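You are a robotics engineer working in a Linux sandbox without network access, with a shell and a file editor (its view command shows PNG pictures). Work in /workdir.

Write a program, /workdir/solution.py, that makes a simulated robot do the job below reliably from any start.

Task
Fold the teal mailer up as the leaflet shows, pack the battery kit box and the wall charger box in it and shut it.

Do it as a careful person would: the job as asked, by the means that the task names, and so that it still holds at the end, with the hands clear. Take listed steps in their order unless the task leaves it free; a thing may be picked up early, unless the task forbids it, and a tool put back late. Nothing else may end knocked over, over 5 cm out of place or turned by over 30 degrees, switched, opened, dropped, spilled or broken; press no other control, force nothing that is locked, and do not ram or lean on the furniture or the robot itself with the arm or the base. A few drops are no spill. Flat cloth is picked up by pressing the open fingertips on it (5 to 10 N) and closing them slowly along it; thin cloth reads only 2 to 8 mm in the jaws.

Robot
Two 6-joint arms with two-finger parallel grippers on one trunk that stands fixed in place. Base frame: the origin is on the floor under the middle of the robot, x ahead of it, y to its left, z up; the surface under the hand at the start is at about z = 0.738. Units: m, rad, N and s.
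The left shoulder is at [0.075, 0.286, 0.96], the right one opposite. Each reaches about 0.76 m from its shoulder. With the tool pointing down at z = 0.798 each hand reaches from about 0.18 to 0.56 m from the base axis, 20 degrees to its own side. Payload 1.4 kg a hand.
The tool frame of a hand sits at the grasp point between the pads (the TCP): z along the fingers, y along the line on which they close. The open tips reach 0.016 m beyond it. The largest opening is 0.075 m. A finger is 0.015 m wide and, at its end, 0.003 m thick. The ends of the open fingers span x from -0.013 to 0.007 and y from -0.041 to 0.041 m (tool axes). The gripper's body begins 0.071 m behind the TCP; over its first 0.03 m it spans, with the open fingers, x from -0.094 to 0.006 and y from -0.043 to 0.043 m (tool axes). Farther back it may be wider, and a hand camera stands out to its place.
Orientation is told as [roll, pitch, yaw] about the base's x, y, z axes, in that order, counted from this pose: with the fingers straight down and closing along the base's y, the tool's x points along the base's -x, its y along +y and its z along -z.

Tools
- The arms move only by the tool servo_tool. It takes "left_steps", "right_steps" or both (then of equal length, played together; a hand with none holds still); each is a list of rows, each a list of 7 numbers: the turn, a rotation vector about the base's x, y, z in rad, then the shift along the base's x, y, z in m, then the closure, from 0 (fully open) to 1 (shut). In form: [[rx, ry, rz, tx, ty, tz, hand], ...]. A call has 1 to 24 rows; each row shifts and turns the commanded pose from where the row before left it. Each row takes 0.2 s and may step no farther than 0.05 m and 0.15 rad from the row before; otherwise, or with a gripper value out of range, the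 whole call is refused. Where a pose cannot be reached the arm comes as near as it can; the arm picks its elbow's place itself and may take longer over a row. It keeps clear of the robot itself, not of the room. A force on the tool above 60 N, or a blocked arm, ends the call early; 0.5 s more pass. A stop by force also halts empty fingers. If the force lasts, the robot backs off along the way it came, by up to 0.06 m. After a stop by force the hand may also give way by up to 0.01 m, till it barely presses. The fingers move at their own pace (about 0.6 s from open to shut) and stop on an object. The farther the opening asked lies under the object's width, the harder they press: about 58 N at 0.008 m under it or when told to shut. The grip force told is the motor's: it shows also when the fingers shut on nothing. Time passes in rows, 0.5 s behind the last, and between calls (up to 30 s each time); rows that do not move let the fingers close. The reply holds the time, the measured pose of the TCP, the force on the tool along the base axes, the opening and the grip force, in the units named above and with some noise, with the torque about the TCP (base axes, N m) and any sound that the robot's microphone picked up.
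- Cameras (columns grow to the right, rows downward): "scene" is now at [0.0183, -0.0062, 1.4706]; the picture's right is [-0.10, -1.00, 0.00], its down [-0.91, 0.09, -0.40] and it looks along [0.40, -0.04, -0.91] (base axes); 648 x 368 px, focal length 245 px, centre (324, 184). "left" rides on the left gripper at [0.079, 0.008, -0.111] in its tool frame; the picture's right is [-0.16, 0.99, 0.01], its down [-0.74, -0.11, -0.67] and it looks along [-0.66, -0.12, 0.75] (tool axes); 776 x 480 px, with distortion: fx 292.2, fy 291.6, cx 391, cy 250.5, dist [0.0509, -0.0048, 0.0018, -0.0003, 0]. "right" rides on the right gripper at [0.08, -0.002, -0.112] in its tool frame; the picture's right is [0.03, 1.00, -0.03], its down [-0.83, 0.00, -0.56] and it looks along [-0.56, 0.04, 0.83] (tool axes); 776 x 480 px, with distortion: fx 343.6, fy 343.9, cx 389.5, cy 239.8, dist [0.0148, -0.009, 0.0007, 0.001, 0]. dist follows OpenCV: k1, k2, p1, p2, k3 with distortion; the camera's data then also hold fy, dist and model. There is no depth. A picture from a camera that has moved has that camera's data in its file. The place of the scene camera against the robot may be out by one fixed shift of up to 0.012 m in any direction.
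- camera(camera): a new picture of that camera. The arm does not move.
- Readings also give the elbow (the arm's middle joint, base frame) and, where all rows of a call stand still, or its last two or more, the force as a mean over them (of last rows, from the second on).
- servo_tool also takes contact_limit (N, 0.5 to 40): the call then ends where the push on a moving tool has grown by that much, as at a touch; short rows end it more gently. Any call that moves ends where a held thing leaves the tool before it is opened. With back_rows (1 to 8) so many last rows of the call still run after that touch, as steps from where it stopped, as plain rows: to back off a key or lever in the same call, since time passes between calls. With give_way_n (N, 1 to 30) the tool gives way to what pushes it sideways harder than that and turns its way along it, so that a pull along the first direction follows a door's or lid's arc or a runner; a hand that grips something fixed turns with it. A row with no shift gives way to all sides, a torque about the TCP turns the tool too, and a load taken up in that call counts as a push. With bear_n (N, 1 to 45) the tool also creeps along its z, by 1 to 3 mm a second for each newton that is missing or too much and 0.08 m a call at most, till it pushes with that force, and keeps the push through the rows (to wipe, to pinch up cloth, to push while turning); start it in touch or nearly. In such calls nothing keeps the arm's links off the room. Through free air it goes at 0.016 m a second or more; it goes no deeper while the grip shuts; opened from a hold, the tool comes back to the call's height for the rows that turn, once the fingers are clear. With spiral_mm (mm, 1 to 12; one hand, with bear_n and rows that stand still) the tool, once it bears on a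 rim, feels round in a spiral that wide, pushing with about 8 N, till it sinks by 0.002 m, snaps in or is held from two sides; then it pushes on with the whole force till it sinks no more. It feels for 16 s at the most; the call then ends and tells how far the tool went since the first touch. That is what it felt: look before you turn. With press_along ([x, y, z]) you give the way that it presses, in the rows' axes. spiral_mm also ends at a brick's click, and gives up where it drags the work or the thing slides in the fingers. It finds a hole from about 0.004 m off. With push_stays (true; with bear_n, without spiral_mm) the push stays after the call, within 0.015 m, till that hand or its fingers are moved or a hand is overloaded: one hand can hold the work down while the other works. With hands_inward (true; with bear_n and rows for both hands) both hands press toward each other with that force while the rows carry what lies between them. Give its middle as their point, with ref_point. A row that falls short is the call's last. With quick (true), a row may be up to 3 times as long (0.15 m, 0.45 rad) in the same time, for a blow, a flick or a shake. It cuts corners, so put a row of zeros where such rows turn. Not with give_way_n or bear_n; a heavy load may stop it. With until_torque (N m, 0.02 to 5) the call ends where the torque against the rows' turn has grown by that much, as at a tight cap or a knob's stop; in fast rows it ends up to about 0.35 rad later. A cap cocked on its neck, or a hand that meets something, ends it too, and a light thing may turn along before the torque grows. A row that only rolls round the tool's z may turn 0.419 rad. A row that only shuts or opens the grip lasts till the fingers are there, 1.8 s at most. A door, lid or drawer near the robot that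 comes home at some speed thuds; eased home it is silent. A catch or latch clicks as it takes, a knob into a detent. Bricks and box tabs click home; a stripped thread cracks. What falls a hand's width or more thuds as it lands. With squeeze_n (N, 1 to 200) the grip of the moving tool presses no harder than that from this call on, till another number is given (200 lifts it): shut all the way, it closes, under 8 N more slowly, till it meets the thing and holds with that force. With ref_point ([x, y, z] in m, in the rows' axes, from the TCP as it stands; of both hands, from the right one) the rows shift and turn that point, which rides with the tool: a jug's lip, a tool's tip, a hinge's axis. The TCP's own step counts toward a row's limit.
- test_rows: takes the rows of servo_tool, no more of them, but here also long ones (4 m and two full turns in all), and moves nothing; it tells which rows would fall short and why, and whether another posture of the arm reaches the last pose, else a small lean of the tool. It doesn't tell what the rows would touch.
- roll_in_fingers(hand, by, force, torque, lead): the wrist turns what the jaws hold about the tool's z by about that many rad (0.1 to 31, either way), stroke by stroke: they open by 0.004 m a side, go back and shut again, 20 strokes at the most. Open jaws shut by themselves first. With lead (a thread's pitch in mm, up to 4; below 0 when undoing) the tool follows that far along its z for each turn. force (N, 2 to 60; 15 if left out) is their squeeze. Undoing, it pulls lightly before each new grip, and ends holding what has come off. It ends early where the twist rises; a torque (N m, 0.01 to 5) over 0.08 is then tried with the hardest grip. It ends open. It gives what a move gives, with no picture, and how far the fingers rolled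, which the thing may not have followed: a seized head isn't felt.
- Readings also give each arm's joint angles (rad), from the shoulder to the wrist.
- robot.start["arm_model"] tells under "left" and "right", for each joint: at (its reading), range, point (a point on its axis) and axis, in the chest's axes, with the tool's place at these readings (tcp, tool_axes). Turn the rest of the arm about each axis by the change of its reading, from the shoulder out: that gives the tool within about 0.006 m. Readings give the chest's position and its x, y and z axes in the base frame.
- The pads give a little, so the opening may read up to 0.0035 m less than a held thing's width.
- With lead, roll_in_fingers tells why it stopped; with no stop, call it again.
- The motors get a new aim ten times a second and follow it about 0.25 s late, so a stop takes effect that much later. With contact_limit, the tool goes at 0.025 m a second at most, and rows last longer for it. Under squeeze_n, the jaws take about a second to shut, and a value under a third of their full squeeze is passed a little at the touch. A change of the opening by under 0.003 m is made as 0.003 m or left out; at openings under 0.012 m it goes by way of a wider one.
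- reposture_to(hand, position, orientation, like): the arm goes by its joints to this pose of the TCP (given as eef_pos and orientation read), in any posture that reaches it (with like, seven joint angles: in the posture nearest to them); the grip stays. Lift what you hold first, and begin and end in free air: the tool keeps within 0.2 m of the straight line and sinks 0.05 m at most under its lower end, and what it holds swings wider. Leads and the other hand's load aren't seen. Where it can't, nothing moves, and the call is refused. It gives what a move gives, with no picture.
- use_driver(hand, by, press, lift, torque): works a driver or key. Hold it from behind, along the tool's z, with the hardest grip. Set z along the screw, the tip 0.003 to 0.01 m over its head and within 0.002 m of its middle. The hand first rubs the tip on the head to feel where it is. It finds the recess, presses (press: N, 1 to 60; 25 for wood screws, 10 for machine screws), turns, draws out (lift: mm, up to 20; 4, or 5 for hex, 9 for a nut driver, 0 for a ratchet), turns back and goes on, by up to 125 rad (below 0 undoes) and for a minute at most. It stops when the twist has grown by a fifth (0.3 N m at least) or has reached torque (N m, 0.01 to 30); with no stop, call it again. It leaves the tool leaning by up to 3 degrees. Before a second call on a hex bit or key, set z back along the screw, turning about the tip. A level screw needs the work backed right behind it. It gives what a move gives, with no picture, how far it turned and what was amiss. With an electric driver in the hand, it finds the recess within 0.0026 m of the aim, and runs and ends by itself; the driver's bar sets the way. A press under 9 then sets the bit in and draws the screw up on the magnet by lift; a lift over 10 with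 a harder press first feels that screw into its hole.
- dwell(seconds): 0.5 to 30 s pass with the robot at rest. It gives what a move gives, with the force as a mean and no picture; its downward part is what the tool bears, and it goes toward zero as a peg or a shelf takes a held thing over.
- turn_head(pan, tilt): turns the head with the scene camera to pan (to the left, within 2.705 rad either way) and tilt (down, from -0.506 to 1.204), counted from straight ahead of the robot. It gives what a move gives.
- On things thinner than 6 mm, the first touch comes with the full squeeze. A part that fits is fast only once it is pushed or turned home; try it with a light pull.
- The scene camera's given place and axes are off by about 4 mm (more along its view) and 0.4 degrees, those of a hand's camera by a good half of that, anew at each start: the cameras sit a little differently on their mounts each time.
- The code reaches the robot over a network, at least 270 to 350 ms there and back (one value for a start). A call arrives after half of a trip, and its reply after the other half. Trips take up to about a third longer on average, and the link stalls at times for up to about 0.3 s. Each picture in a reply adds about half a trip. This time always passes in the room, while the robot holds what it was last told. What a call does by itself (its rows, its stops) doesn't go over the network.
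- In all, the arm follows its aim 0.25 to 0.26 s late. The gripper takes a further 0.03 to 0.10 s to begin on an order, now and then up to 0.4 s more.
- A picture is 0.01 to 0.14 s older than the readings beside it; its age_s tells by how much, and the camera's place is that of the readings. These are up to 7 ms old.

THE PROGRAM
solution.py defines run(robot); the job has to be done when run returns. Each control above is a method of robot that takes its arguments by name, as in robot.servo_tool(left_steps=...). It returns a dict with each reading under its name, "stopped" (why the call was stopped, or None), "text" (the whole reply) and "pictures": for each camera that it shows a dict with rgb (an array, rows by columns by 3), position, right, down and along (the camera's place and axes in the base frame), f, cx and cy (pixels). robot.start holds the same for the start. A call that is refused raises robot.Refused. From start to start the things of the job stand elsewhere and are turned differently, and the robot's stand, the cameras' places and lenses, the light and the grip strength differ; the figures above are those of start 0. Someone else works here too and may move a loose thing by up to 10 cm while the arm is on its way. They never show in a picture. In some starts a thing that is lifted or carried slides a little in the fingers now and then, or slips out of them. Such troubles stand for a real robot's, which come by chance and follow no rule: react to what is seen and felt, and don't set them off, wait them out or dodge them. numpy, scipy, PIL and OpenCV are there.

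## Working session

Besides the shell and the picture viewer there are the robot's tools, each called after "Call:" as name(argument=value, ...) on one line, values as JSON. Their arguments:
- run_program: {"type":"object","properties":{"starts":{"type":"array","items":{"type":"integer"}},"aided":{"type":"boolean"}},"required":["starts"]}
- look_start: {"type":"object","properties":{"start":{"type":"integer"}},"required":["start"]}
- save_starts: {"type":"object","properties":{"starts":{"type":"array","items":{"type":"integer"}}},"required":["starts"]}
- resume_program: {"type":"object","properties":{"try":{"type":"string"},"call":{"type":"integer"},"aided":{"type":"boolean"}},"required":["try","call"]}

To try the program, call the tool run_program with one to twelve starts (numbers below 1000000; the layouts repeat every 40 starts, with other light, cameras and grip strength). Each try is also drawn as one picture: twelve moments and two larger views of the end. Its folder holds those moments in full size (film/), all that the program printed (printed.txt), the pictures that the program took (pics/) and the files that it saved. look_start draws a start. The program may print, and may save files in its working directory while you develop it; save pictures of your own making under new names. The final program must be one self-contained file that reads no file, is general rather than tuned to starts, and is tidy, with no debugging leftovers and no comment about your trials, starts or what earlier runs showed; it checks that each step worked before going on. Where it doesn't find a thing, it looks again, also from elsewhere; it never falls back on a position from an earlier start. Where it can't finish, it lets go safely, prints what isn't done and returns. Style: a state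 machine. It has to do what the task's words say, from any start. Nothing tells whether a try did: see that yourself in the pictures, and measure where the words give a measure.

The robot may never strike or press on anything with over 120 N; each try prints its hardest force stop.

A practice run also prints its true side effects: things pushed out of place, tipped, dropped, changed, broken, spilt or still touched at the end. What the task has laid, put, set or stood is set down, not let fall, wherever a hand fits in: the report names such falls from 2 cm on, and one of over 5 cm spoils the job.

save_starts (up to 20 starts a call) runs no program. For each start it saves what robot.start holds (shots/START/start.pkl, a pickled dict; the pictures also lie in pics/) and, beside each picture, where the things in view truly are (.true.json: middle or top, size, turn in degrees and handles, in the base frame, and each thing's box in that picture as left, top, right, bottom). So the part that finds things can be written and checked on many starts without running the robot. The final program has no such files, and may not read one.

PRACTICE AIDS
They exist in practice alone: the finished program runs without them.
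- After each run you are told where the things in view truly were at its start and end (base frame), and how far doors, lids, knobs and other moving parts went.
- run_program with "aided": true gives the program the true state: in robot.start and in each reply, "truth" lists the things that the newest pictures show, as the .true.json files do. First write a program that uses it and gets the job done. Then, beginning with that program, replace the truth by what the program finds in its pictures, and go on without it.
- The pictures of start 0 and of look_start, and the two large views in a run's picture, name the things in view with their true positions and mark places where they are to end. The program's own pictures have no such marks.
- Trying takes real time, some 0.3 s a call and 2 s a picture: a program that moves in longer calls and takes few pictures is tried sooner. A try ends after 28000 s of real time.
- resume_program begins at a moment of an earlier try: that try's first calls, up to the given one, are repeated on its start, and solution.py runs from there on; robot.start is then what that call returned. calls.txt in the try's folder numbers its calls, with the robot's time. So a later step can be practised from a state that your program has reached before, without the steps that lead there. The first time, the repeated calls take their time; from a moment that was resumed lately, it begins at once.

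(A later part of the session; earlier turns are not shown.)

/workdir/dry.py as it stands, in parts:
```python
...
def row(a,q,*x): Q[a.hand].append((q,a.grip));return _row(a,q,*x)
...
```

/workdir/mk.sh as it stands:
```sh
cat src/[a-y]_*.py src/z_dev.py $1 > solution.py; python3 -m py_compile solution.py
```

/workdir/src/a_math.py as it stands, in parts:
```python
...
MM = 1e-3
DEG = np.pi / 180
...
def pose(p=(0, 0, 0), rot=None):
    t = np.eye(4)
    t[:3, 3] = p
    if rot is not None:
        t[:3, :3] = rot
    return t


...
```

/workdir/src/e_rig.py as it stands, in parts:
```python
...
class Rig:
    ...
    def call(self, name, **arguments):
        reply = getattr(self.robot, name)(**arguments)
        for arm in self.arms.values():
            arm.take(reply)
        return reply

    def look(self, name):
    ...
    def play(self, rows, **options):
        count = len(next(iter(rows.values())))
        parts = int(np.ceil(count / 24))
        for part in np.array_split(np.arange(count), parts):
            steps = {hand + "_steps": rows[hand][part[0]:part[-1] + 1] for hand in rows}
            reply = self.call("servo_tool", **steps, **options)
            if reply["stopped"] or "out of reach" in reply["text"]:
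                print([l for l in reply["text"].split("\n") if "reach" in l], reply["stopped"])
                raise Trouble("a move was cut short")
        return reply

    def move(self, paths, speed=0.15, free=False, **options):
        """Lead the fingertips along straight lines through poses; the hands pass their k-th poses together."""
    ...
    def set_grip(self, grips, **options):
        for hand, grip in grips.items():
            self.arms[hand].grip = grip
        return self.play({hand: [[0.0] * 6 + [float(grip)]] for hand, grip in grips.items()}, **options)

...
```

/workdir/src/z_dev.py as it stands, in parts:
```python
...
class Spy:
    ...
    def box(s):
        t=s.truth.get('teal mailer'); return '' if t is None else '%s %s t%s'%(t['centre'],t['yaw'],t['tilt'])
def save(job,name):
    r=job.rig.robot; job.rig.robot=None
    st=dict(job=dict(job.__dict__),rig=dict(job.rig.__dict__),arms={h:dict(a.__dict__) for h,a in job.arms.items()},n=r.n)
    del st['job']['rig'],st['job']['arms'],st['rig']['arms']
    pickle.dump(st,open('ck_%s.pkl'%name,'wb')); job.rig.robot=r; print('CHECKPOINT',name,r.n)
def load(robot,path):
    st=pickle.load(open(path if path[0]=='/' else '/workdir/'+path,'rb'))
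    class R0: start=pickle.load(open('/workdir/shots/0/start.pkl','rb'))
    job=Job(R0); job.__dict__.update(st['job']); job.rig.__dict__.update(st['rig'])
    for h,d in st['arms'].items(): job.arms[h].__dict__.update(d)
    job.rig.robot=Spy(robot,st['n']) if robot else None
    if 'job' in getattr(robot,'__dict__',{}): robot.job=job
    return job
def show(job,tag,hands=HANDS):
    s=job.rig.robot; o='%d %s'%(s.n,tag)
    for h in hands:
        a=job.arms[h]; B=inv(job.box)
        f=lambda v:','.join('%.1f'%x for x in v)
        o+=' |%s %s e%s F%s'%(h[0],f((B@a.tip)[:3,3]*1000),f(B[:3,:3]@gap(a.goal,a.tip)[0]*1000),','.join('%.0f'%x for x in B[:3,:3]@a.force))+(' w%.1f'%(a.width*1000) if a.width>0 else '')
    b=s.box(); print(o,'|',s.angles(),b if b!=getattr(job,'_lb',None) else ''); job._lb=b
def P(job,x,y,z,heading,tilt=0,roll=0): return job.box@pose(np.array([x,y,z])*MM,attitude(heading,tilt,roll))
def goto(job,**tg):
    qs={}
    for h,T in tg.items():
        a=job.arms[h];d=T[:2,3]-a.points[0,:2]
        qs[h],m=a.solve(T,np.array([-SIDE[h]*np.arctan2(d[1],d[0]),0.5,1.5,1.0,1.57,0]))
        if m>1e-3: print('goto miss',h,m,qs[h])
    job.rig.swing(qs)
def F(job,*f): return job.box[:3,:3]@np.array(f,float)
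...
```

Call:
resume_program(try="runs/011_start35", call=34, aided=true)

```text
start 35: the program ran to its end; ended at 134 s after 20 calls; force stops 0; side effects: post box is still touched; picture: runs/022_start35/film.png
truly, at the start (base frame, m): teal mailer middle [0.415, 0.032, 0.749], turned -93.0 degrees; battery kit box middle [0.621, -0.221, 0.756], turned -160.0 degrees; teal mailer inside top [0.419, 0.032, 0.75], turned -93.0 degrees; wall charger box middle [0.401, -0.259, 0.761], turned 163.0 degrees; teal mailer right inner wall middle [0.403, -0.186, 0.749], turned to 0.0 degrees (shut 90.0, open 0.0); teal mailer right wall top middle [0.405, -0.148, 0.749], turned to 0.0 degrees (shut 90.0, open 0.0); teal mailer right front ear middle [0.308, -0.097, 0.749], turned to -0.0 degrees (shut 90.0, open 0.0); teal mailer right outer wall middle [0.407, -0.111, 0.749], turned to 0.0 degrees (shut 90.0, open 0.0); yellow cloth middle [0.463, 0.563, 0.766], its own corners [[0.547, 0.576, 0.753], [0.496, 0.514, 0.75], [0.377, 0.542, 0.748], [0.424, 0.676, 0.75]], 29% lying open; teal mailer left inner wall middle [0.428, 0.25, 0.749], turned to 0.0 degrees (shut 90.0, open 0.0); camera module middle [0.485, -0.385, 0.765], turned -106.0 degrees; teal mailer left wall top middle [0.426, 0.213, 0.749], turned to 0.0 degrees (shut 90.0, open 0.0); teal mailer left front ear middle [0.324, 0.173, 0.749], turned to -0.0 degrees (shut 90.0, open 0.0); teal mailer right back ear middle [0.507, -0.108, 0.749], turned to 0.0 degrees (shut 90.0, open 0.0); camera module middle [0.472, -0.432, 0.765], turned -106.0 degrees; teal mailer left outer wall middle [0.424, 0.175, 0.749], turned to 0.0 degrees (shut 90.0, open 0.0)
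truly, at the end (base frame, m): teal mailer middle [0.416, 0.033, 0.749], turned -93.0 degrees; battery kit box middle [0.621, -0.221, 0.756], turned -160.0 degrees; teal mailer inside top [0.42, 0.032, 0.75], turned -93.0 degrees; wall charger box middle [0.4, -0.263, 0.761], turned 164.0 degrees; teal mailer right inner wall middle [0.403, -0.182, 0.763], turned to 17.8 degrees (shut 90.0, open 0.0); teal mailer right wall top middle [0.405, -0.148, 0.749], turned to 6.1 degrees (shut 90.0, open 0.0); teal mailer left outer wall middle [0.424, 0.175, 0.749], turned to 0.0 degrees (shut 90.0, open 0.0); teal mailer right outer wall middle [0.407, -0.11, 0.749], turned to -0.0 degrees (shut 90.0, open 0.0); teal mailer left wall top middle [0.426, 0.213, 0.749], turned to -0.0 degrees (shut 90.0, open 0.0); teal mailer left front ear middle [0.324, 0.173, 0.749], turned to 0.0 degrees (shut 90.0, open 0.0); teal mailer front wall middle [0.315, 0.038, 0.749], turned to 0.0 degrees (shut 90.0, open 0.0); teal mailer left back ear middle [0.523, 0.162, 0.749], turned to 0.0 degrees (shut 90.0, open 0.0); teal mailer back wall middle [0.517, 0.027, 0.749], turned to 0.0 degrees (shut 90.0, open 0.0); teal mailer right front ear middle [0.308, -0.097, 0.749], turned to 0.0 degrees (shut 90.0, open 0.0); teal mailer right back ear middle [0.507, -0.108, 0.749], turned to 0.0 degrees (shut 90.0, open 0.0); teal mailer left inner wall middle [0.428, 0.25, 0.749], turned to 0.0 degrees (shut 90.0, open 0.0)
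truly, parts that move: teal mailer right inner wall turns from 90 (shut) to 0 (open) degrees: 0 at the start, 0 to 52.9 on the way, 17.8 at the end; teal mailer right wall top turns from 90 (shut) to 0 (open) degrees: 0 at the start, 0 to 23.5 on the way, 6.1 at the end; teal mailer right front ear turns from 90 (shut) to 0 (open) degrees: -0 at the start, -0 to -0 on the way, 0 at the end; teal mailer right outer wall turns from 90 (shut) to 0 (open) degrees: 0 at the start, 0 to 3.1 on the way, -0 at the end; teal mailer left inner wall turns from 90 (shut) to 0 (open) degrees: 0 at the start, 0 to 0 on the way, 0 at the end; teal mailer left wall top turns from 90 (shut) to 0 (open) degrees: 0 at the start, 0 to 0 on the way, -0 at the end; teal mailer left front ear turns from 90 (shut) to 0 (open) degrees: -0 at the start, -0 to -0 on the way, 0 at the end; teal mailer right back ear turns from 90 (shut) to 0 (open) degrees: 0 at the start, 0 to 0 on the way, 0 at the end
41 in |r -2.4,-224.7,1.8 e-2.1,1.8,-0.6 F-1,-6,7 w40.9 |  [0.416, 0.033, 0.749] -93.0 t0
42 arc |r -2.3,-223.9,19.8 e-2.5,2.2,-1.8 F-1,-5,-0 w40.9 | rO=3 rT=4 rI=4 
43 arc |r -2.8,-219.0,36.4 e-2.8,0.3,-3.1 F1,-7,-1 w40.9 | rO=3 rT=12 rI=12 
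44 arc |r -3.1,-208.4,49.2 e-3.1,0.0,-5.8 F-1,-6,1 w40.9 | rT=22 rI=21 
45 arc |r -3.5,-193.9,61.3 e-3.5,-0.2,-5.7 F0,-6,2 w40.6 | rT=24 rI=36 
46 arc |r -3.2,-176.6,69.7 e-3.4,-0.3,-5.6 F-2,-5,3 w40.6 | rT=24 rI=53 
47 deep |r -2.2,-165.9,62.5 e-2.2,-1.9,-0.5 F0,0,2 w40.3 | rT=7 rI=23 
CHECKPOINT a 47
48 rel |r -0.3,-214.1,40.1 e-0.3,-1.1,-0.7 F-1,1,2 w40.3 | rT=6 rI=18 
49 bend |r 2.5,-136.8,52.5 e2.5,-0.5,-0.1 F-3,-2,1 w40.3 | rT=6 rI=18 
50 rel |r -0.4,-206.4,44.3 e-0.4,-0.9,-1.5 F-1,0,2 w40.3 | rT=6 rI=18 
miss right 0.014488257227364104 [0.7 1.  0.8 1.5 2.  0.8]
miss right 0.03547598220000238 [0.7 1.1 0.7 1.5 2.1 0.8]
miss right 0.04447382842732927 [0.7 1.1 0.7 1.5 2.1 0.8]
   [51] the right forearm leant on something, up to 7 N
51 bend |r 30.3,-77.3,99.4 e6.9,0.3,8.1 F2,2,2 w40.3 | rT=6 rI=18 
   [52] the right forearm leant on something, up to 7 N
52 rel |r 0.7,-207.4,45.3 e0.7,-1.9,-0.6 F-0,1,1 w40.3 | rT=6 rI=18 
53 dwell | rT=6 rI=18
```

```bash
cd /workdir && cat > exp/e9.py <<'E'
def run(robot):
    job=load(robot,'/workdir/runs/022_start35/ck_a.pkl'); rig=job.rig; p=lambda *a:P(job,*a); f=lambda *a:F(job,*a)
    L,R=job.arms['left'],job.arms['right']; S=rig.robot
    rig.look('scene')
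    def end(O,T,I,d=0):
        a=np.cumsum([O,T,I])*DEG; l=np.array([68.9,7,64.7-d]); return -108.4-l@np.cos(a),l@np.sin(a)
    w=40
    ang=lambda:[S.truth.get('teal mailer right '+n,{}).get('now',0) for n in ('outer wall','wall top','inner wall')]
    q=lambda y,z,r=10,w=w:p(0,y,z,0,10,r)@pose([0,w/2*MM,0])
    rig.move({'right':[q(-230,75,20),q(-258,45,40),q(-252,25,50),q(-232,19,50)]},0.08); print('under',ang())
    rel=lambda a0,a1:[q(*end(0,t*.4,t*.6,15),max(0,min(50,75-t))) for t in np.linspace(a0,a1,6)]
    a=22
    for b,c in ((65,22),(90,25),(90,25),(125,35),(150,50)):
        rig.move({'right':rel(a,b)},0.08); o='bend %s F%s'%(ang(),R.force)
        if (a,b)==(25,90): rig.call('dwell',seconds=10); o+=' held %s'%ang()
        rig.move({'right':rel(b,c)},0.08); o+=' rel %s'%ang()
        rig.call('dwell',seconds=3); print(o,ang()); a=c
    rig.call('dwell',seconds=25); print(ang())
    rig.look('scene')
E
sh mk.sh exp/e9.py; python3 dry.py
```

```text
dry time 42 calls 67
```

Call:
resume_program(try="runs/022_start35", call=47, aided=true)

```text
start 35: the program ran to its end; ended at 198 s after 20 calls; force stops 0; side effects: post box is still touched; picture: runs/023_start35/film.png
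truly, at the start (base frame, m): teal mailer middle [0.415, 0.032, 0.749], turned -93.0 degrees; battery kit box middle [0.621, -0.221, 0.756], turned -160.0 degrees; teal mailer inside top [0.419, 0.032, 0.75], turned -93.0 degrees; wall charger box middle [0.401, -0.259, 0.761], turned 163.0 degrees; teal mailer right inner wall middle [0.403, -0.186, 0.749], turned to 0.0 degrees (shut 90.0, open 0.0); teal mailer right wall top middle [0.405, -0.148, 0.749], turned to 0.0 degrees (shut 90.0, open 0.0); teal mailer right front ear middle [0.308, -0.097, 0.749], turned to -0.0 degrees (shut 90.0, open 0.0); teal mailer right outer wall middle [0.407, -0.111, 0.749], turned to 0.0 degrees (shut 90.0, open 0.0); yellow cloth middle [0.463, 0.563, 0.766], its own corners [[0.547, 0.576, 0.753], [0.496, 0.514, 0.75], [0.377, 0.542, 0.748], [0.424, 0.676, 0.75]], 29% lying open; teal mailer left inner wall middle [0.428, 0.25, 0.749], turned to 0.0 degrees (shut 90.0, open 0.0); camera module middle [0.485, -0.385, 0.765], turned -106.0 degrees; teal mailer left wall top middle [0.426, 0.213, 0.749], turned to 0.0 degrees (shut 90.0, open 0.0); teal mailer left front ear middle [0.324, 0.173, 0.749], turned to -0.0 degrees (shut 90.0, open 0.0); teal mailer right back ear middle [0.507, -0.108, 0.749], turned to 0.0 degrees (shut 90.0, open 0.0); camera module middle [0.472, -0.432, 0.765], turned -106.0 degrees; teal mailer left outer wall middle [0.424, 0.175, 0.749], turned to 0.0 degrees (shut 90.0, open 0.0)
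truly, at the end (base frame, m): teal mailer middle [0.416, 0.032, 0.749], turned -93.0 degrees; battery kit box middle [0.621, -0.221, 0.756], turned -160.0 degrees; teal mailer inside top [0.42, 0.032, 0.75], turned -93.0 degrees; wall charger box middle [0.4, -0.262, 0.761], turned 164.0 degrees; teal mailer right inner wall middle [0.405, -0.161, 0.783], turned to 62.0 degrees (shut 90.0, open 0.0); teal mailer right wall top middle [0.405, -0.148, 0.75], turned to 9.6 degrees (shut 90.0, open 0.0); teal mailer left outer wall middle [0.424, 0.175, 0.749], turned to 0.0 degrees (shut 90.0, open 0.0); teal mailer right outer wall middle [0.408, -0.11, 0.749], turned to 0.8 degrees (shut 90.0, open 0.0); teal mailer left wall top middle [0.426, 0.213, 0.749], turned to -0.0 degrees (shut 90.0, open 0.0); teal mailer left front ear middle [0.324, 0.173, 0.749], turned to 0.0 degrees (shut 90.0, open 0.0); teal mailer front wall middle [0.315, 0.038, 0.749], turned to 0.0 degrees (shut 90.0, open 0.0); teal mailer left back ear middle [0.523, 0.162, 0.749], turned to 0.0 degrees (shut 90.0, open 0.0); teal mailer back wall middle [0.517, 0.027, 0.749], turned to 0.0 degrees (shut 90.0, open 0.0); teal mailer right front ear middle [0.308, -0.097, 0.749], turned to 0.0 degrees (shut 90.0, open 0.0); teal mailer right back ear middle [0.508, -0.108, 0.749], turned to 0.0 degrees (shut 90.0, open 0.0); teal mailer left inner wall middle [0.428, 0.25, 0.749], turned to 0.0 degrees (shut 90.0, open 0.0)
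truly, parts that move: teal mailer right inner wall turns from 90 (shut) to 0 (open) degrees: 0 at the start, 0 to 119.6 on the way, 62 at the end; teal mailer right wall top turns from 90 (shut) to 0 (open) degrees: 0 at the start, 0 to 23.5 on the way, 9.6 at the end; teal mailer right front ear turns from 90 (shut) to 0 (open) degrees: -0 at the start, -0 to -0 on the way, 0 at the end; teal mailer right outer wall turns from 90 (shut) to 0 (open) degrees: 0 at the start, 0 to 8.7 on the way, 0.8 at the end; teal mailer left inner wall turns from 90 (shut) to 0 (open) degrees: 0 at the start, 0 to 0 on the way, 0 at the end; teal mailer left wall top turns from 90 (shut) to 0 (open) degrees: 0 at the start, 0 to 0 on the way, -0 at the end; teal mailer left front ear turns from 90 (shut) to 0 (open) degrees: -0 at the start, -0 to -0 on the way, 0 at the end; teal mailer right back ear turns from 90 (shut) to 0 (open) degrees: 0 at the start, 0 to 0 on the way, 0 at the end
under [0.0, 6.9, 23.2]
bend [4.1, 17.4, 41.7] F[-2.9 -3.6  0.5] rel [0.7, 9.5, 24.5] [0.7, 9.5, 24.5]
bend [4.9, 21.7, 52.6] F[-2.4 -2.8  1.2] rel [0.7, 9.5, 26.4] [0.7, 9.5, 26.4]
bend [8.7, 21.0, 51.7] F[-3.2 -3.2  1.1] held [8.7, 21.0, 51.7] rel [0.7, 9.5, 27.8] [0.7, 9.5, 27.8]
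bend [0.9, 22.1, 85.6] F[-1.8 -4.2  1.5] rel [0.8, 9.6, 43.1] [0.8, 9.6, 43.1]
bend [-0.0, 19.7, 119.6] F[-2.2 -3.5  2.2] rel [0.8, 9.6, 62.0] [0.8, 9.6, 62.0]
[0.8, 9.6, 62.0]
```

```bash
cd /workdir && cat > exp/e7.py <<'E'
def run(robot):
    job=load(robot,'/workdir/runs/011_start35/ck_cal.pkl'); rig=job.rig; p=lambda *a:P(job,*a); f=lambda *a:F(job,*a)
    L,R=job.arms['left'],job.arms['right']; S=rig.robot
    rig.look('scene')
    L.grip=0.0
    H=p(60,10,1,0,25)
    goto(job,left=p(60,10,40,0,25),right=p(-122,-30,40,90,25,-10))
    rig.move({'left':[H,(H,f(0,0,-18))]},0.05)
    ang=lambda:S.truth.get('teal mailer front wall',{}).get('now',0)
    w=40
    q=lambda x,z,r=-10,w=w:p(x,-30,z,90,25,r)@pose([0,-w/2*MM,0])
    arc=lambda a,r,n=0,t=0:(q(-66.4-r*np.cos(a*DEG),r*np.sin(a*DEG)-1),f(n*np.cos(a*DEG)+t*np.sin(a*DEG),0,-n*np.sin(a*DEG)+t*np.cos(a*DEG)))
    for push in (11,14):
        R.grip=1-(w+14)/75
        rig.move({'right':[q(-132,25),q(-132,-1),(q(-132,-1),f(0,0,-1))]},0.08)
        rig.set_grip({'right':1-(w+6)/75})
        rig.move({'right':[(q(-132,-1),f(push,0,-7))],'left':[(H,f(-5,0,-18))]},0.05)
        rig.set_grip({'right':1-w/75}); show(job,'in')
        a0=0
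        for a in (10,25,50,90):
            rig.move({'right':[arc(b,66,push,min(3,b/7)) for b in np.linspace(a0,a,4)[1:]]},0.04); show(job,'arc %d'%a,['right']); a0=a
            if a>15 and ang()<a/3 and S.truth: break
        if ang()>10 or not S.truth: break
        rig.move({'right':[arc(a0,70),arc(a0,85)],'left':[(H,f(0,0,-18))]*2},0.05); show(job,'off',[])
    else: return
    rig.move({'right':[arc(70,67,6),arc(50,68,3),arc(50,85)],'left':[(H,f(0,0,-14))]*3},0.05); print('set',ang())
    save(job,'a')
    rig.set_grip({'right':1})
    c=lambda a,r=55:q(-66.4-r*np.cos(a*DEG)-3*np.sin(a*DEG),r*np.sin(a*DEG)-3*np.cos(a*DEG),np.interp(a,[40,120],[-15,0]),0)
    rig.move({'right':[q(-135,65,-15,0),c(35,70),c(35)]},0.1)
    for a in (90,120,150,178):
        rig.move({'right':[c(b) for b in np.linspace(35,a,8)]},0.08); o='bend %s %s'%(ang(),R.force)
        rig.move({'right':[c(b) for b in np.linspace(a,35,8)]},0.08); print(o,ang())
    save(job,'b')
    rig.look('scene')
E
sh mk.sh exp/e7.py; python3 dry.py
```

```text
dry time 54 calls 57!! 38 {'arms': -12}
!! 39 {'arms': -11}
!! 40 {'arms': -11}
!! 41 {'arms': -11}
!! 42 {'arms': -11}
!! 43 {'arms': -4}
!! 44 {'arms': -2}
!! 45 {'arms': -23}
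!! 46 {'arms': -20}
!! 49 {'arms': -25}
!! 50 {'arms': -26}
!! 51 {'arms': -41}
!! 52 {'arms': -39}
!! 53 {'arms': -39}
!! 54 {'arms': -38}
!! 55 {'arms': -46}
!! 56 {'arms': -47}
```

```bash
cd /workdir && sed -i 's/p(60,10,1,0,25)/p(55,25,1,-90,35)/; s/p(60,10,40,0,25)/p(55,25,40,-90,35)/; s/90,25,r)/90,35,r)/; s/40,90,25,-10/40,90,35,-10/' exp/e7.py; sh mk.sh exp/e7.py; python3 dry.py
```

```text
dry time 54 calls 57!! 55 {'arms': -12}
!! 56 {'arms': -11}
```

```bash
cd /workdir && sed -i 's/p(55,25,/p(55,38,/g' exp/e7.py; sh mk.sh exp/e7.py; python3 dry.py
```

```text
dry time 54 calls 57
```

Call:
resume_program(try="runs/011_start35", call=34, aided=true)

```text
start 35: the program ran to its end; ended at 108 s after 17 calls; force stops 0; side effects: post box is still touched; post box back is still touched; picture: runs/024_start35/film.png
truly, at the start (base frame, m): teal mailer middle [0.415, 0.032, 0.749], turned -93.0 degrees; battery kit box middle [0.621, -0.221, 0.756], turned -160.0 degrees; teal mailer inside top [0.419, 0.032, 0.75], turned -93.0 degrees; wall charger box middle [0.401, -0.259, 0.761], turned 163.0 degrees; teal mailer right inner wall middle [0.403, -0.186, 0.749], turned to 0.0 degrees (shut 90.0, open 0.0); teal mailer right wall top middle [0.405, -0.148, 0.749], turned to 0.0 degrees (shut 90.0, open 0.0); teal mailer right front ear middle [0.308, -0.097, 0.749], turned to -0.0 degrees (shut 90.0, open 0.0); teal mailer right outer wall middle [0.407, -0.111, 0.749], turned to 0.0 degrees (shut 90.0, open 0.0); yellow cloth middle [0.463, 0.563, 0.766], its own corners [[0.547, 0.576, 0.753], [0.496, 0.514, 0.75], [0.377, 0.542, 0.748], [0.424, 0.676, 0.75]], 29% lying open; teal mailer left inner wall middle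 [0.428, 0.25, 0.749], turned to 0.0 degrees (shut 90.0, open 0.0); camera module middle [0.485, -0.385, 0.765], turned -106.0 degrees; teal mailer left wall top middle [0.426, 0.213, 0.749], turned to 0.0 degrees (shut 90.0, open 0.0); teal mailer left front ear middle [0.324, 0.173, 0.749], turned to -0.0 degrees (shut 90.0, open 0.0); teal mailer right back ear middle [0.507, -0.108, 0.749], turned to 0.0 degrees (shut 90.0, open 0.0); camera module middle [0.472, -0.432, 0.765], turned -106.0 degrees; teal mailer left outer wall middle [0.424, 0.175, 0.749], turned to 0.0 degrees (shut 90.0, open 0.0)
truly, at the end (base frame, m): teal mailer middle [0.421, 0.03, 0.749], turned -91.0 degrees; battery kit box middle [0.621, -0.221, 0.756], turned -160.0 degrees; teal mailer inside top [0.425, 0.03, 0.75], turned -91.0 degrees; wall charger box middle [0.401, -0.259, 0.761], turned 163.0 degrees; teal mailer front wall middle [0.32, 0.031, 0.749], turned to 0.1 degrees (shut 90.0, open 0.0); teal mailer back wall middle [0.522, 0.028, 0.749], turned to -0.0 degrees (shut 90.0, open 0.0); teal mailer left back ear middle [0.523, 0.163, 0.749], turned to 0.1 degrees (shut 90.0, open 0.0); teal mailer left outer wall middle [0.423, 0.173, 0.749], turned to 0.0 degrees (shut 90.0, open 0.0); teal mailer right front ear middle [0.319, -0.103, 0.749], turned to 0.0 degrees (shut 90.0, open 0.0); teal mailer left wall top middle [0.424, 0.211, 0.749], turned to -0.0 degrees (shut 90.0, open 0.0); teal mailer lid middle [0.621, 0.026, 0.749], turned to 0.0 degrees (shut 90.0, open 0.0); teal mailer left lid wing middle [0.624, 0.149, 0.749], turned to 0.1 degrees (shut 90.0, open 0.0); teal mailer left front ear middle [0.323, 0.166, 0.749], turned to 0.0 degrees (shut 90.0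, open 0.0); teal mailer left inner wall middle [0.424, 0.248, 0.749], turned to -0.0 degrees (shut 90.0, open 0.0); teal mailer right outer wall middle [0.418, -0.113, 0.749], turned to 0.0 degrees (shut 90.0, open 0.0); teal mailer right back ear middle [0.518, -0.107, 0.749], turned to 0.0 degrees (shut 90.0, open 0.0)
truly, parts that move: teal mailer right inner wall turns from 90 (shut) to 0 (open) degrees: 0 at the start, 0 to 0 on the way, 0 at the end; teal mailer right wall top turns from 90 (shut) to 0 (open) degrees: 0 at the start, 0 to 0 on the way, -0 at the end; teal mailer right front ear turns from 90 (shut) to 0 (open) degrees: -0 at the start, -0 to -0 on the way, 0 at the end; teal mailer right outer wall turns from 90 (shut) to 0 (open) degrees: 0 at the start, 0 to 0 on the way, 0 at the end; teal mailer left inner wall turns from 90 (shut) to 0 (open) degrees: 0 at the start, 0 to 0 on the way, -0 at the end; teal mailer left wall top turns from 90 (shut) to 0 (open) degrees: 0 at the start, 0 to 0 on the way, -0 at the end; teal mailer left front ear turns from 90 (shut) to 0 (open) degrees: -0 at the start, -0 to -0 on the way, 0 at the end; teal mailer right back ear turns from 90 (shut) to 0 (open) degrees: 0 at the start, 0 to 0 on the way, 0 at the end
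41 in |l 47.4,43.0,-2.3 e-7.6,5.0,-3.3 F1,2,23 w74.9 |r -110.0,-37.0,3.1 e2.1,-6.9,0.7 F-9,-2,12 w40.3 |  [0.415, 0.032, 0.749] -93.0 t0
42 arc 10 |r -108.8,-36.6,9.2 e3.4,-6.8,-4.7 F-10,-1,-3 w40.6 | F=5 
43 arc 25 |r -35.8,-22.1,68.5 e70.8,7.9,38.2 F1,0,-1 w39.5 |  [0.417, 0.031, 0.749] -93.0 t0
44 off |  
48 in |l 48.2,43.2,-2.3 e-6.8,5.2,-3.3 F0,2,23 w74.9 |r -105.8,-38.2,3.8 e6.4,-8.1,1.3 F-12,-2,12 w41.3 |  [0.417, 0.031, 0.749] -92.0 t0
49 arc 10 |r -104.3,-39.2,10.2 e7.9,-9.5,-3.6 F-12,-2,-4 w41.3 | F=5 [0.418, 0.031, 0.749] -92.0 t0
50 arc 25 |r -21.6,-24.3,75.5 e85.0,5.7,45.2 F0,-1,0 w40.3 |  [0.421, 0.03, 0.749] -91.0 t0
51 off |
```

```bash
cd /workdir && python3 - <<'E'
s=open('exp/e7.py').read()
s=s.replace("p(55,38,1,-90,35)","p(55,45,1,-90,40)").replace("p(55,38,40,-90,35)","p(55,45,40,-90,40)")
s=s.replace("p(x,-30,z,90,35,r)","p(x,-50,z,90,8 if w else 35,r)").replace("p(-122,-30,40,90,35,-10)","p(-122,-50,40,90,8,-10)")
s=s.replace("for a in (10,25,50,90):","for a in (10,14,18,22,26,35,50,90):").replace("(11,14)","(12,16)").replace("np.linspace(a0,a,4)","np.linspace(a0,a,2+(a-a0)//10)")
open('exp/e7.py','w').write(s)
E
sh mk.sh exp/e7.py; python3 dry.py
```

```text
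dry time 58 calls 61
```

Call:
resume_program(try="runs/011_start35", call=34, aided=true)

```text
start 35: the program ran to its end; ended at 111 s after 20 calls; force stops 0; side effects: post box is still touched; post box back is still touched; picture: runs/025_start35/film.png
truly, at the start (base frame, m): teal mailer middle [0.415, 0.032, 0.749], turned -93.0 degrees; battery kit box middle [0.621, -0.221, 0.756], turned -160.0 degrees; teal mailer inside top [0.419, 0.032, 0.75], turned -93.0 degrees; wall charger box middle [0.401, -0.259, 0.761], turned 163.0 degrees; teal mailer right inner wall middle [0.403, -0.186, 0.749], turned to 0.0 degrees (shut 90.0, open 0.0); teal mailer right wall top middle [0.405, -0.148, 0.749], turned to 0.0 degrees (shut 90.0, open 0.0); teal mailer right front ear middle [0.308, -0.097, 0.749], turned to -0.0 degrees (shut 90.0, open 0.0); teal mailer right outer wall middle [0.407, -0.111, 0.749], turned to 0.0 degrees (shut 90.0, open 0.0); yellow cloth middle [0.463, 0.563, 0.766], its own corners [[0.547, 0.576, 0.753], [0.496, 0.514, 0.75], [0.377, 0.542, 0.748], [0.424, 0.676, 0.75]], 29% lying open; teal mailer left inner wall middle [0.428, 0.25, 0.749], turned to 0.0 degrees (shut 90.0, open 0.0); camera module middle [0.485, -0.385, 0.765], turned -106.0 degrees; teal mailer left wall top middle [0.426, 0.213, 0.749], turned to 0.0 degrees (shut 90.0, open 0.0); teal mailer left front ear middle [0.324, 0.173, 0.749], turned to -0.0 degrees (shut 90.0, open 0.0); teal mailer right back ear middle [0.507, -0.108, 0.749], turned to 0.0 degrees (shut 90.0, open 0.0); camera module middle [0.472, -0.432, 0.765], turned -106.0 degrees; teal mailer left outer wall middle [0.424, 0.175, 0.749], turned to 0.0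 degrees (shut 90.0, open 0.0)
truly, at the end (base frame, m): teal mailer middle [0.427, 0.027, 0.749], turned -88.0 degrees; battery kit box middle [0.621, -0.221, 0.756], turned -160.0 degrees; teal mailer inside top [0.431, 0.027, 0.75], turned -88.0 degrees; teal mailer front wall middle [0.326, 0.023, 0.749], turned to -0.0 degrees (shut 90.0, open 0.0); teal mailer back wall middle [0.528, 0.03, 0.749], turned to -0.0 degrees (shut 90.0, open 0.0); teal mailer left back ear middle [0.522, 0.165, 0.749], turned to 0.1 degrees (shut 90.0, open 0.0); teal mailer left outer wall middle [0.422, 0.17, 0.749], turned to 0.0 degrees (shut 90.0, open 0.0); teal mailer right front ear middle [0.332, -0.112, 0.749], turned to 0.0 degrees (shut 90.0, open 0.0); teal mailer left wall top middle [0.42, 0.207, 0.749], turned to -0.0 degrees (shut 90.0, open 0.0); teal mailer lid middle [0.627, 0.034, 0.749], turned to 0.0 degrees (shut 90.0, open 0.0); teal mailer left lid wing middle [0.624, 0.157, 0.749], turned to 0.1 degrees (shut 90.0, open 0.0); teal mailer left inner wall middle [0.419, 0.245, 0.749], turned to -0.0 degrees (shut 90.0, open 0.0); teal mailer left front ear middle [0.322, 0.158, 0.749], turned to 0.0 degrees (shut 90.0, open 0.0); teal mailer right outer wall middle [0.432, -0.116, 0.749], turned to 0.0 degrees (shut 90.0, open 0.0); teal mailer right back ear middle [0.532, -0.105, 0.749], turned to 0.0 degrees (shut 90.0, open 0.0); teal mailer right inner wall middle [0.435, -0.191, 0.749], turned to -0.0 degrees (shut 90.0, open 0.0)
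truly, parts that move: teal mailer right inner wall turns from 90 (shut) to 0 (open) degrees: 0 at the start, 0 to 0 on the way, -0 at the end; teal mailer right wall top turns from 90 (shut) to 0 (open) degrees: 0 at the start, 0 to 0 on the way, -0 at the end; teal mailer right front ear turns from 90 (shut) to 0 (open) degrees: -0 at the start, -0 to -0 on the way, 0 at the end; teal mailer right outer wall turns from 90 (shut) to 0 (open) degrees: 0 at the start, 0 to 0 on the way, 0 at the end; teal mailer left inner wall turns from 90 (shut) to 0 (open) degrees: 0 at the start, 0 to 0 on the way, -0 at the end; teal mailer left wall top turns from 90 (shut) to 0 (open) degrees: 0 at the start, 0 to 0 on the way, -0 at the end; teal mailer left front ear turns from 90 (shut) to 0 (open) degrees: -0 at the start, -0 to -0 on the way, 0 at the end; teal mailer right back ear turns from 90 (shut) to 0 (open) degrees: 0 at the start, 0 to 0 on the way, 0 at the end
41 in |l 47.3,50.1,-1.9 e-7.7,5.1,-2.9 F-0,2,23 w74.9 |r -108.9,-55.0,1.1 e3.3,-4.9,-1.4 F-10,-1,7 w40.3 |  [0.416, 0.032, 0.749] -93.0 t0
42 arc 10 |r -106.7,-56.7,9.5 e5.4,-7.0,-4.4 F-10,-1,-4 w40.3 | F=7 [0.417, 0.031, 0.749] -92.0 t0
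43 arc 14 |r -103.2,-60.2,11.5 e8.0,-10.5,-7.0 F-9,-2,-4 w40.3 | F=8 [0.42, 0.03, 0.749] -91.0 t0
44 arc 18 |r -102.4,-60.7,14.7 e7.0,-10.6,-8.2 F-9,-1,-4 w40.3 | F=11 
45 arc 22 |r -43.4,-36.4,54.8 e64.3,13.6,27.5 F-1,1,-0 w39.5 |  [0.421, 0.029, 0.749] -91.0 t0
46 off |  
50 in |l 50.8,50.6,-1.8 e-4.2,5.6,-2.8 F2,3,23 w74.9 |r -94.5,-52.9,2.8 e17.7,-2.9,0.3 F-11,-1,6 w40.9 |  [0.426, 0.027, 0.749] -88.0 t0
51 arc 10 |r -25.6,-30.7,54.4 e86.6,19.0,40.5 F0,1,-2 w40.3 |  [0.427, 0.027, 0.749] -88.0 t0
52 arc 14 |r -24.8,-31.2,54.8 e86.5,18.4,36.4 F1,2,-1 w40.3 |  
53 arc 18 |r -23.4,-36.0,55.5 e86.1,14.0,32.6 F-1,0,-1 w40.3 |  
54 off |
```

```bash
cd /workdir && python3 - <<'E'
s=open('exp/e7.py').read()
s=s.replace("p(55,45,1,-90,40)","p(70,15,1,-90,40)").replace("p(55,45,40,-90,40)","p(70,15,40,-90,40)").replace(",-50,",",-20,")
s=s.replace("rig.move({'left':[H,(H,f(0,0,-18))]},0.05)","rig.move({'left':[H,(H,f(0,0,-34))]},0.05); L.goal_q=L.q.copy(); H=L.goal")
s=s.replace("f(-5,0,-18)","f(-9,0,-34)").replace("(12,16)","(20,)").replace("f(push,0,-7)","f(push,0,-12)")
s=s.replace("    save(job,'a')\n","    rig.move({'left':[H,p(70,15,20,-90,40),p(65,50,20,-90,40),p(65,50,1,-90,40),(p(65,50,1,-90,40),f(0,0,-22))]},0.1)\n    save(job,'a')\n")
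s=s.replace("p(x,-20,z,","p(x,-20 if w else -50,z,")
open('exp/e7.py','w').write(s)
E
sh mk.sh exp/e7.py; python3 dry.py
```

```text
dry time 67 calls 62!! 49 {'arms': -6}
!! 50 {'arms': -5}
!! REFUSED 51 0.06012291080156767
```

```bash
cd /workdir && python3 - <<'E'
s=open('src/e_rig.py').read()
s=s.replace('''        count = len(next(iter(rows.values())))
''','''        sizes = np.max([[max(np.linalg.norm(row[:3]) / 0.145, np.linalg.norm(row[3:6]) / 0.048) for row in steps]
                        for steps in rows.values()], 0)
        pieces = sizes.astype(int) + 1
        rows = {hand: [[v / int(n) for v in row[:6]] + row[6:] for row, n in zip(steps, pieces) for _ in range(n)]
                for hand, steps in rows.items()}
        count = pieces.sum()
''')
open('src/e_rig.py','w').write(s)
s=open('exp/e7.py').read()
s=s.replace("p(70,15,","p(70,22,")
open('exp/e7.py','w').write(s)
E
sh mk.sh exp/e7.py; python3 dry.py
```

```text
dry time 67 calls 62!! 49 {'arms': 0}
```

Call:
resume_program(try="runs/011_start35", call=34, aided=true)

```text
start 35: the program crashed; ended at 91 s after 6 calls; force stops 0; side effects: post box is still touched; post box back is still touched; picture: runs/026_start35/film.png
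truly, at the start (base frame, m): teal mailer middle [0.415, 0.032, 0.749], turned -93.0 degrees; battery kit box middle [0.621, -0.221, 0.756], turned -160.0 degrees; teal mailer inside top [0.419, 0.032, 0.75], turned -93.0 degrees; wall charger box middle [0.401, -0.259, 0.761], turned 163.0 degrees; teal mailer right inner wall middle [0.403, -0.186, 0.749], turned to 0.0 degrees (shut 90.0, open 0.0); teal mailer right wall top middle [0.405, -0.148, 0.749], turned to 0.0 degrees (shut 90.0, open 0.0); teal mailer right front ear middle [0.308, -0.097, 0.749], turned to -0.0 degrees (shut 90.0, open 0.0); teal mailer right outer wall middle [0.407, -0.111, 0.749], turned to 0.0 degrees (shut 90.0, open 0.0); yellow cloth middle [0.463, 0.563, 0.766], its own corners [[0.547, 0.576, 0.753], [0.496, 0.514, 0.75], [0.377, 0.542, 0.748], [0.424, 0.676, 0.75]], 29% lying open; teal mailer left inner wall middle [0.428, 0.25, 0.749], turned to 0.0 degrees (shut 90.0, open 0.0); camera module middle [0.485, -0.385, 0.765], turned -106.0 degrees; teal mailer left wall top middle [0.426, 0.213, 0.749], turned to 0.0 degrees (shut 90.0, open 0.0); teal mailer left front ear middle [0.324, 0.173, 0.749], turned to -0.0 degrees (shut 90.0, open 0.0); teal mailer right back ear middle [0.507, -0.108, 0.749], turned to 0.0 degrees (shut 90.0, open 0.0); camera module middle [0.472, -0.432, 0.765], turned -106.0 degrees; teal mailer left outer wall middle [0.424, 0.175, 0.749], turned to 0.0 degrees (shut 90.0, open 0.0)
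truly, at the end (base frame, m): teal mailer middle [0.415, 0.032, 0.749], turned -93.0 degrees; battery kit box middle [0.621, -0.221, 0.756], turned -160.0 degrees; teal mailer inside top [0.419, 0.032, 0.75], turned -93.0 degrees; teal mailer front wall middle [0.315, 0.038, 0.749], turned to 0.0 degrees (shut 90.0, open 0.0); teal mailer back wall middle [0.516, 0.026, 0.749], turned to -0.0 degrees (shut 90.0, open 0.0); teal mailer left back ear middle [0.523, 0.161, 0.749], turned to 0.0 degrees (shut 90.0, open 0.0); teal mailer right front ear middle [0.308, -0.097, 0.749], turned to -0.0 degrees (shut 90.0, open 0.0); teal mailer left outer wall middle [0.424, 0.175, 0.749], turned to 0.0 degrees (shut 90.0, open 0.0); teal mailer lid middle [0.616, 0.021, 0.749], turned to 0.0 degrees (shut 90.0, open 0.0); teal mailer left wall top middle [0.426, 0.213, 0.749], turned to -0.0 degrees (shut 90.0, open 0.0); teal mailer left lid wing middle [0.624, 0.144, 0.749], turned to 0.0 degrees (shut 90.0, open 0.0); teal mailer left front ear middle [0.324, 0.173, 0.749], turned to 0.0 degrees (shut 90.0, open 0.0); teal mailer right outer wall middle [0.407, -0.111, 0.749], turned to 0.0 degrees (shut 90.0, open 0.0); teal mailer right back ear middle [0.507, -0.108, 0.749], turned to 0.0 degrees (shut 90.0, open 0.0); teal mailer left inner wall middle [0.428, 0.25, 0.749], turned to -0.0 degrees (shut 90.0, open 0.0); teal mailer right lid wing middle [0.61, -0.102, 0.749], turned to 0.0 degrees (shut 90.0, open 0.0)
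truly, parts that move: teal mailer right inner wall turns from 90 (shut) to 0 (open) degrees: 0 at the start, 0 to 0 on the way, 0 at the end; teal mailer right wall top turns from 90 (shut) to 0 (open) degrees: 0 at the start, 0 to 0 on the way, -0 at the end; teal mailer right front ear turns from 90 (shut) to 0 (open) degrees: -0 at the start, -0 to -0 on the way, -0 at the end; teal mailer right outer wall turns from 90 (shut) to 0 (open) degrees: 0 at the start, 0 to 0 on the way, 0 at the end; teal mailer left inner wall turns from 90 (shut) to 0 (open) degrees: 0 at the start, 0 to 0 on the way, -0 at the end; teal mailer left wall top turns from 90 (shut) to 0 (open) degrees: 0 at the start, 0 to 0 on the way, -0 at the end; teal mailer left front ear turns from 90 (shut) to 0 (open) degrees: -0 at the start, -0 to -0 on the way, 0 at the end; teal mailer right back ear turns from 90 (shut) to 0 (open) degrees: 0 at the start, 0 to 0 on the way, 0 at the end
   [40] stops so far: 1
   [40] stopped in row 8 (left hand): the arm was blocked (hand on something outside); the commanded pose is now the measured one
[] stopped in row 8 (left hand): the arm was blocked (hand on something outside); the commanded pose is now the measured one
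Traceback (most recent call last):
  File "solution.py", line 683, in run
    rig.move({'right':[(q(-132,-1),f(push,0,-12))],'left':[(H,f(-9,0,-34))]},0.05)
    ~~~~~~~~^^^^^^^^^^^^^^^^^^^^^^^^^^^^^^^^^^^^^^^^^^^^^^^^^^^^^^^^^^^^^^^^^^^^^^
  File "solution.py", line 498, in move
    reply = self.play(rows, **options)
  File "solution.py", line 468, in play
    raise Trouble("a move was cut short")
<run_path>.Trouble: a move was cut short
```

```bash
cd /workdir && cat > exp/e10.py <<'E'
def run(robot):
    job=load(robot,'/workdir/runs/011_start35/ck_cal.pkl'); rig=job.rig; p=lambda *a:P(job,*a); f=lambda *a:F(job,*a)
    L,R=job.arms['left'],job.arms['right']; S=rig.robot
    rig.look('scene')
    ang=lambda n='front wall':S.truth.get('teal mailer '+n,{}).get('now',0)
    H=p(-95,10,1,0,5,-15); w=30
    q=lambda y,z,r=10:p(-95,y,z,0,5,r)@pose([0,w/2*MM,0])
    R.grip=1-(w+14)/75
    goto(job,left=p(-95,10,40,0,5,-15),right=q(-163,40))
    rig.move({'left':[H,(H,f(0,0,-16))],'right':[q(-163,-1),(q(-163,-1),f(0,0,-1))]},0.05)
    rig.set_grip({'right':1-(w+6)/75})
    rig.move({'right':[(q(-163,-1),f(0,8,-5))],'left':(H,f(0,-4,-16))},0.05)
    rig.set_grip({'right':1-w/75}); show(job,'in')
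    arc=lambda a,r,n=0,t=0:(q(-104.9-r*np.cos(a*DEG),r*np.sin(a*DEG)-1),f(0,n*np.cos(a*DEG)+t*np.sin(a*DEG),-n*np.sin(a*DEG)+t*np.cos(a*DEG)))
    rig.move({'right':[arc(b,58,8,min(2,b/10)) for b in (10,20,30,40,50)]},0.05); show(job,'up',['right'])
    rig.move({'right':[arc(35,59,5),arc(25,60,2),arc(25,75)],'left':[(H,f(0,0,-12))]*3},0.05); show(job,'rel',[])
    w=25
    q=lambda x,y,z,r=-25,w=w,t=10:p(x,y,z,90,t,r)@pose([0,-w/2*MM,0])
    rig.move({'right':[arc(25,80),p(-130,-160,50,45,10)],'left':[H,p(-95,10,30,0,5,-15)]},0.1)
    L.grip=0.0;R.grip=1-w/75;H=p(50,45,1,-90,35)
    goto(job,left=p(50,45,30,-90,35),right=q(-150,-145,30))
    rig.move({'left':[H,(H,f(0,0,-18))],'right':[q(-145,-145,1),q(-130,-145,1)]},0.05); show(job,'under')
    rig.move({'right':[(q(-130,-120,1),f(3,0,0)),(q(-130,-90,2),f(4,1,1)),(q(-130,-50,2),f(4,1,1))]},0.04); show(job,'slid',['right'])
    rig.look('right');rig.look('scene')
    arc=lambda a,r,n=0,t=0:(q(-66.4-r*np.cos(a*DEG),-50,r*np.sin(a*DEG)-1,np.interp(a,[30,80],[-25,-5])),f(n*np.cos(a*DEG)+t*np.sin(a*DEG),0,-n*np.sin(a*DEG)+t*np.cos(a*DEG)))
    for a in ((15,62,5,4),(30,60,4,6),(55,58,0,6),(85,55,0,6)):
        rig.move({'right':arc(*a)},0.05); show(job,'arc',['right'])
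    rig.move({'right':[arc(60,55),arc(35,55),arc(35,80)]},0.05); print('set',ang())
    save(job,'a')
    if ang()<10 and S.truth: return
    rig.set_grip({'right':1})
    c=lambda a,r=55:q(-66.4-r*np.cos(a*DEG)-3*np.sin(a*DEG),-50,r*np.sin(a*DEG)-3*np.cos(a*DEG),np.interp(a,[40,120],[-15,0]),0,30)
    rig.move({'right':[c(35,70),c(35)]},0.1)
    for a in (120,150,178):
        rig.move({'right':[(c(b),f(5*np.sin(b*DEG),0,5*np.cos(b*DEG))) for b in np.linspace(45,a,8)]},0.08); o='bend %s %s'%(ang(),R.force)
        rig.move({'right':[c(b) for b in np.linspace(a,35,8)]},0.08); print(o,ang(),S.box())
    save(job,'b')
    rig.look('scene')
E
sh mk.sh exp/e10.py; python3 dry.py
```

```text
dry time 16 calls 42Traceback (most recent call last):
  File "/workdir/dry.py", line 41, in <module>
    with contextlib.redirect_stdout(out): run(fk)
                                          ~~~^^^^
  File "solution.py", line 685, in run
  File "solution.py", line 680, in <lambda>
TypeError: run.<locals>.<lambda>() missing 1 required positional argument: 'z'
```

```bash
cd /workdir && sed -i "s/\[arc(25,80),p(-130,-160,50,45,10)\]/[p(-95,-165,40,0,5,10),p(-130,-160,50,45,10)]/" exp/e10.py; sh mk.sh exp/e10.py; python3 dry.py
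```

```text
dry time 64 calls 62
```

Call:
resume_program(try="runs/011_start35", call=34, aided=true)

```text
start 35: the program ran to its end; ended at 116 s after 19 calls; force stops 0; side effects: post box is still touched; post box back is still touched; picture: runs/027_start35/film.png
truly, at the start (base frame, m): teal mailer middle [0.415, 0.032, 0.749], turned -93.0 degrees; battery kit box middle [0.621, -0.221, 0.756], turned -160.0 degrees; teal mailer inside top [0.419, 0.032, 0.75], turned -93.0 degrees; wall charger box middle [0.401, -0.259, 0.761], turned 163.0 degrees; teal mailer right inner wall middle [0.403, -0.186, 0.749], turned to 0.0 degrees (shut 90.0, open 0.0); teal mailer right wall top middle [0.405, -0.148, 0.749], turned to 0.0 degrees (shut 90.0, open 0.0); teal mailer right front ear middle [0.308, -0.097, 0.749], turned to -0.0 degrees (shut 90.0, open 0.0); teal mailer right outer wall middle [0.407, -0.111, 0.749], turned to 0.0 degrees (shut 90.0, open 0.0); yellow cloth middle [0.463, 0.563, 0.766], its own corners [[0.547, 0.576, 0.753], [0.496, 0.514, 0.75], [0.377, 0.542, 0.748], [0.424, 0.676, 0.75]], 29% lying open; teal mailer left inner wall middle [0.428, 0.25, 0.749], turned to 0.0 degrees (shut 90.0, open 0.0); camera module middle [0.485, -0.385, 0.765], turned -106.0 degrees; teal mailer left wall top middle [0.426, 0.213, 0.749], turned to 0.0 degrees (shut 90.0, open 0.0); teal mailer left front ear middle [0.324, 0.173, 0.749], turned to -0.0 degrees (shut 90.0, open 0.0); teal mailer right back ear middle [0.507, -0.108, 0.749], turned to 0.0 degrees (shut 90.0, open 0.0); camera module middle [0.472, -0.432, 0.765], turned -106.0 degrees; teal mailer left outer wall middle [0.424, 0.175, 0.749],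 turned to 0.0 degrees (shut 90.0, open 0.0)
truly, at the end (base frame, m): teal mailer middle [0.417, 0.033, 0.749], turned -93.0 degrees; battery kit box middle [0.621, -0.221, 0.756], turned -160.0 degrees; teal mailer inside top [0.421, 0.032, 0.75], turned -93.0 degrees; wall charger box middle [0.401, -0.259, 0.761], turned 163.0 degrees; teal mailer back wall middle [0.518, 0.027, 0.749], turned to -0.0 degrees (shut 90.0, open 0.0); teal mailer front wall middle [0.316, 0.038, 0.749], turned to -0.0 degrees (shut 90.0, open 0.0); teal mailer left back ear middle [0.524, 0.162, 0.749], turned to 0.0 degrees (shut 90.0, open 0.0); teal mailer right front ear middle [0.31, -0.095, 0.757], turned to 17.0 degrees (shut 90.0, open 0.0); teal mailer left outer wall middle [0.424, 0.175, 0.749], turned to 0.0 degrees (shut 90.0, open 0.0); teal mailer left wall top middle [0.426, 0.213, 0.749], turned to -0.0 degrees (shut 90.0, open 0.0); teal mailer lid middle [0.617, 0.022, 0.749], turned to 0.0 degrees (shut 90.0, open 0.0); teal mailer right outer wall middle [0.409, -0.11, 0.749], turned to 0.0 degrees (shut 90.0, open 0.0); teal mailer left front ear middle [0.324, 0.173, 0.749], turned to 0.0 degrees (shut 90.0, open 0.0); teal mailer left lid wing middle [0.625, 0.144, 0.749], turned to 0.0 degrees (shut 90.0, open 0.0); teal mailer left inner wall middle [0.429, 0.251, 0.749], turned to -0.0 degrees (shut 90.0, open 0.0); teal mailer right wall top middle [0.407, -0.148, 0.749], turned to -0.0 degrees (shut 90.0, open 0.0)
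truly, parts that move: teal mailer right inner wall turns from 90 (shut) to 0 (open) degrees: 0 at the start, 0 to 0 on the way, -0 at the end; teal mailer right wall top turns from 90 (shut) to 0 (open) degrees: 0 at the start, 0 to 0 on the way, -0 at the end; teal mailer right front ear turns from 90 (shut) to 0 (open) degrees: -0 at the start, -0 to 46 on the way, 17 at the end; teal mailer right outer wall turns from 90 (shut) to 0 (open) degrees: 0 at the start, 0 to 0 on the way, 0 at the end; teal mailer left inner wall turns from 90 (shut) to 0 (open) degrees: 0 at the start, 0 to 0 on the way, -0 at the end; teal mailer left wall top turns from 90 (shut) to 0 (open) degrees: 0 at the start, 0 to 0 on the way, -0 at the end; teal mailer left front ear turns from 90 (shut) to 0 (open) degrees: -0 at the start, -0 to -0 on the way, 0 at the end; teal mailer right back ear turns from 90 (shut) to 0 (open) degrees: 0 at the start, 0 to 0 on the way, 0 at the end
40 in |l -98.7,12.7,-1.7 e-3.7,2.7,-2.7 F-1,6,20 |r -95.9,-147.7,1.0 e-0.9,0.6,-0.6 F0,-8,7 w30.4 |  [0.415, 0.032, 0.749] -93.0 t0
41 up |r -97.6,-129.6,44.4 e-2.6,-2.2,-1.6 F-0,-7,3 w30.1 | rFE=46 
42 rel | rFE=20 
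45 under |l 48.8,47.9,0.2 e-1.2,2.8,-0.8 F-2,-0,21 w74.9 |r -135.0,-151.5,2.6 e-16.3,-6.5,-3.6 F-10,-3,12 w24.8 | rFE=10 [0.416, 0.033, 0.749] -93.0 t0
46 slid |r -96.4,-33.8,21.3 e22.2,16.2,14.0 F-1,-3,1 w24.8 | rFE=17 [0.417, 0.033, 0.749] -93.0 t0
49 arc |r -81.6,-33.5,42.8 e33.4,16.4,22.4 F1,-1,-1 w24.8 | rFE=17 
50 arc |r -72.6,-35.2,60.3 e34.5,14.8,26.0 F-1,1,-2 w24.8 | rFE=17 
51 arc |r -48.0,-36.8,75.0 e39.6,13.2,25.3 F-2,-2,1 w24.8 | rFE=17 
52 arc |r -15.0,-41.1,69.9 e43.7,9.0,15.1 F-3,-3,-1 w24.8 | rFE=17 
set -0.0
CHECKPOINT a 53
```

```bash
cd /workdir && python3 - <<'E'
s=open('exp/e10.py').read()
s=s.replace("w=25\n","w=75; save(job,'ear')\n").replace("r=-25,","r=-35,").replace("[-25,-5]","[-35,-20]")
s=s.replace("[q(-145,-145,1),q(-130,-145,1)]","[q(-145,-150,6),q(-130,-150,6)]").replace("q(-130,-120,1)","q(-130,-125,4)").replace(",2),f(4,1,1)",",4),f(4,1,1)")
open('exp/e10.py','w').write(s)
E
sh mk.sh exp/e10.py; python3 dry.py
```

```text
dry time 64 calls 62
```

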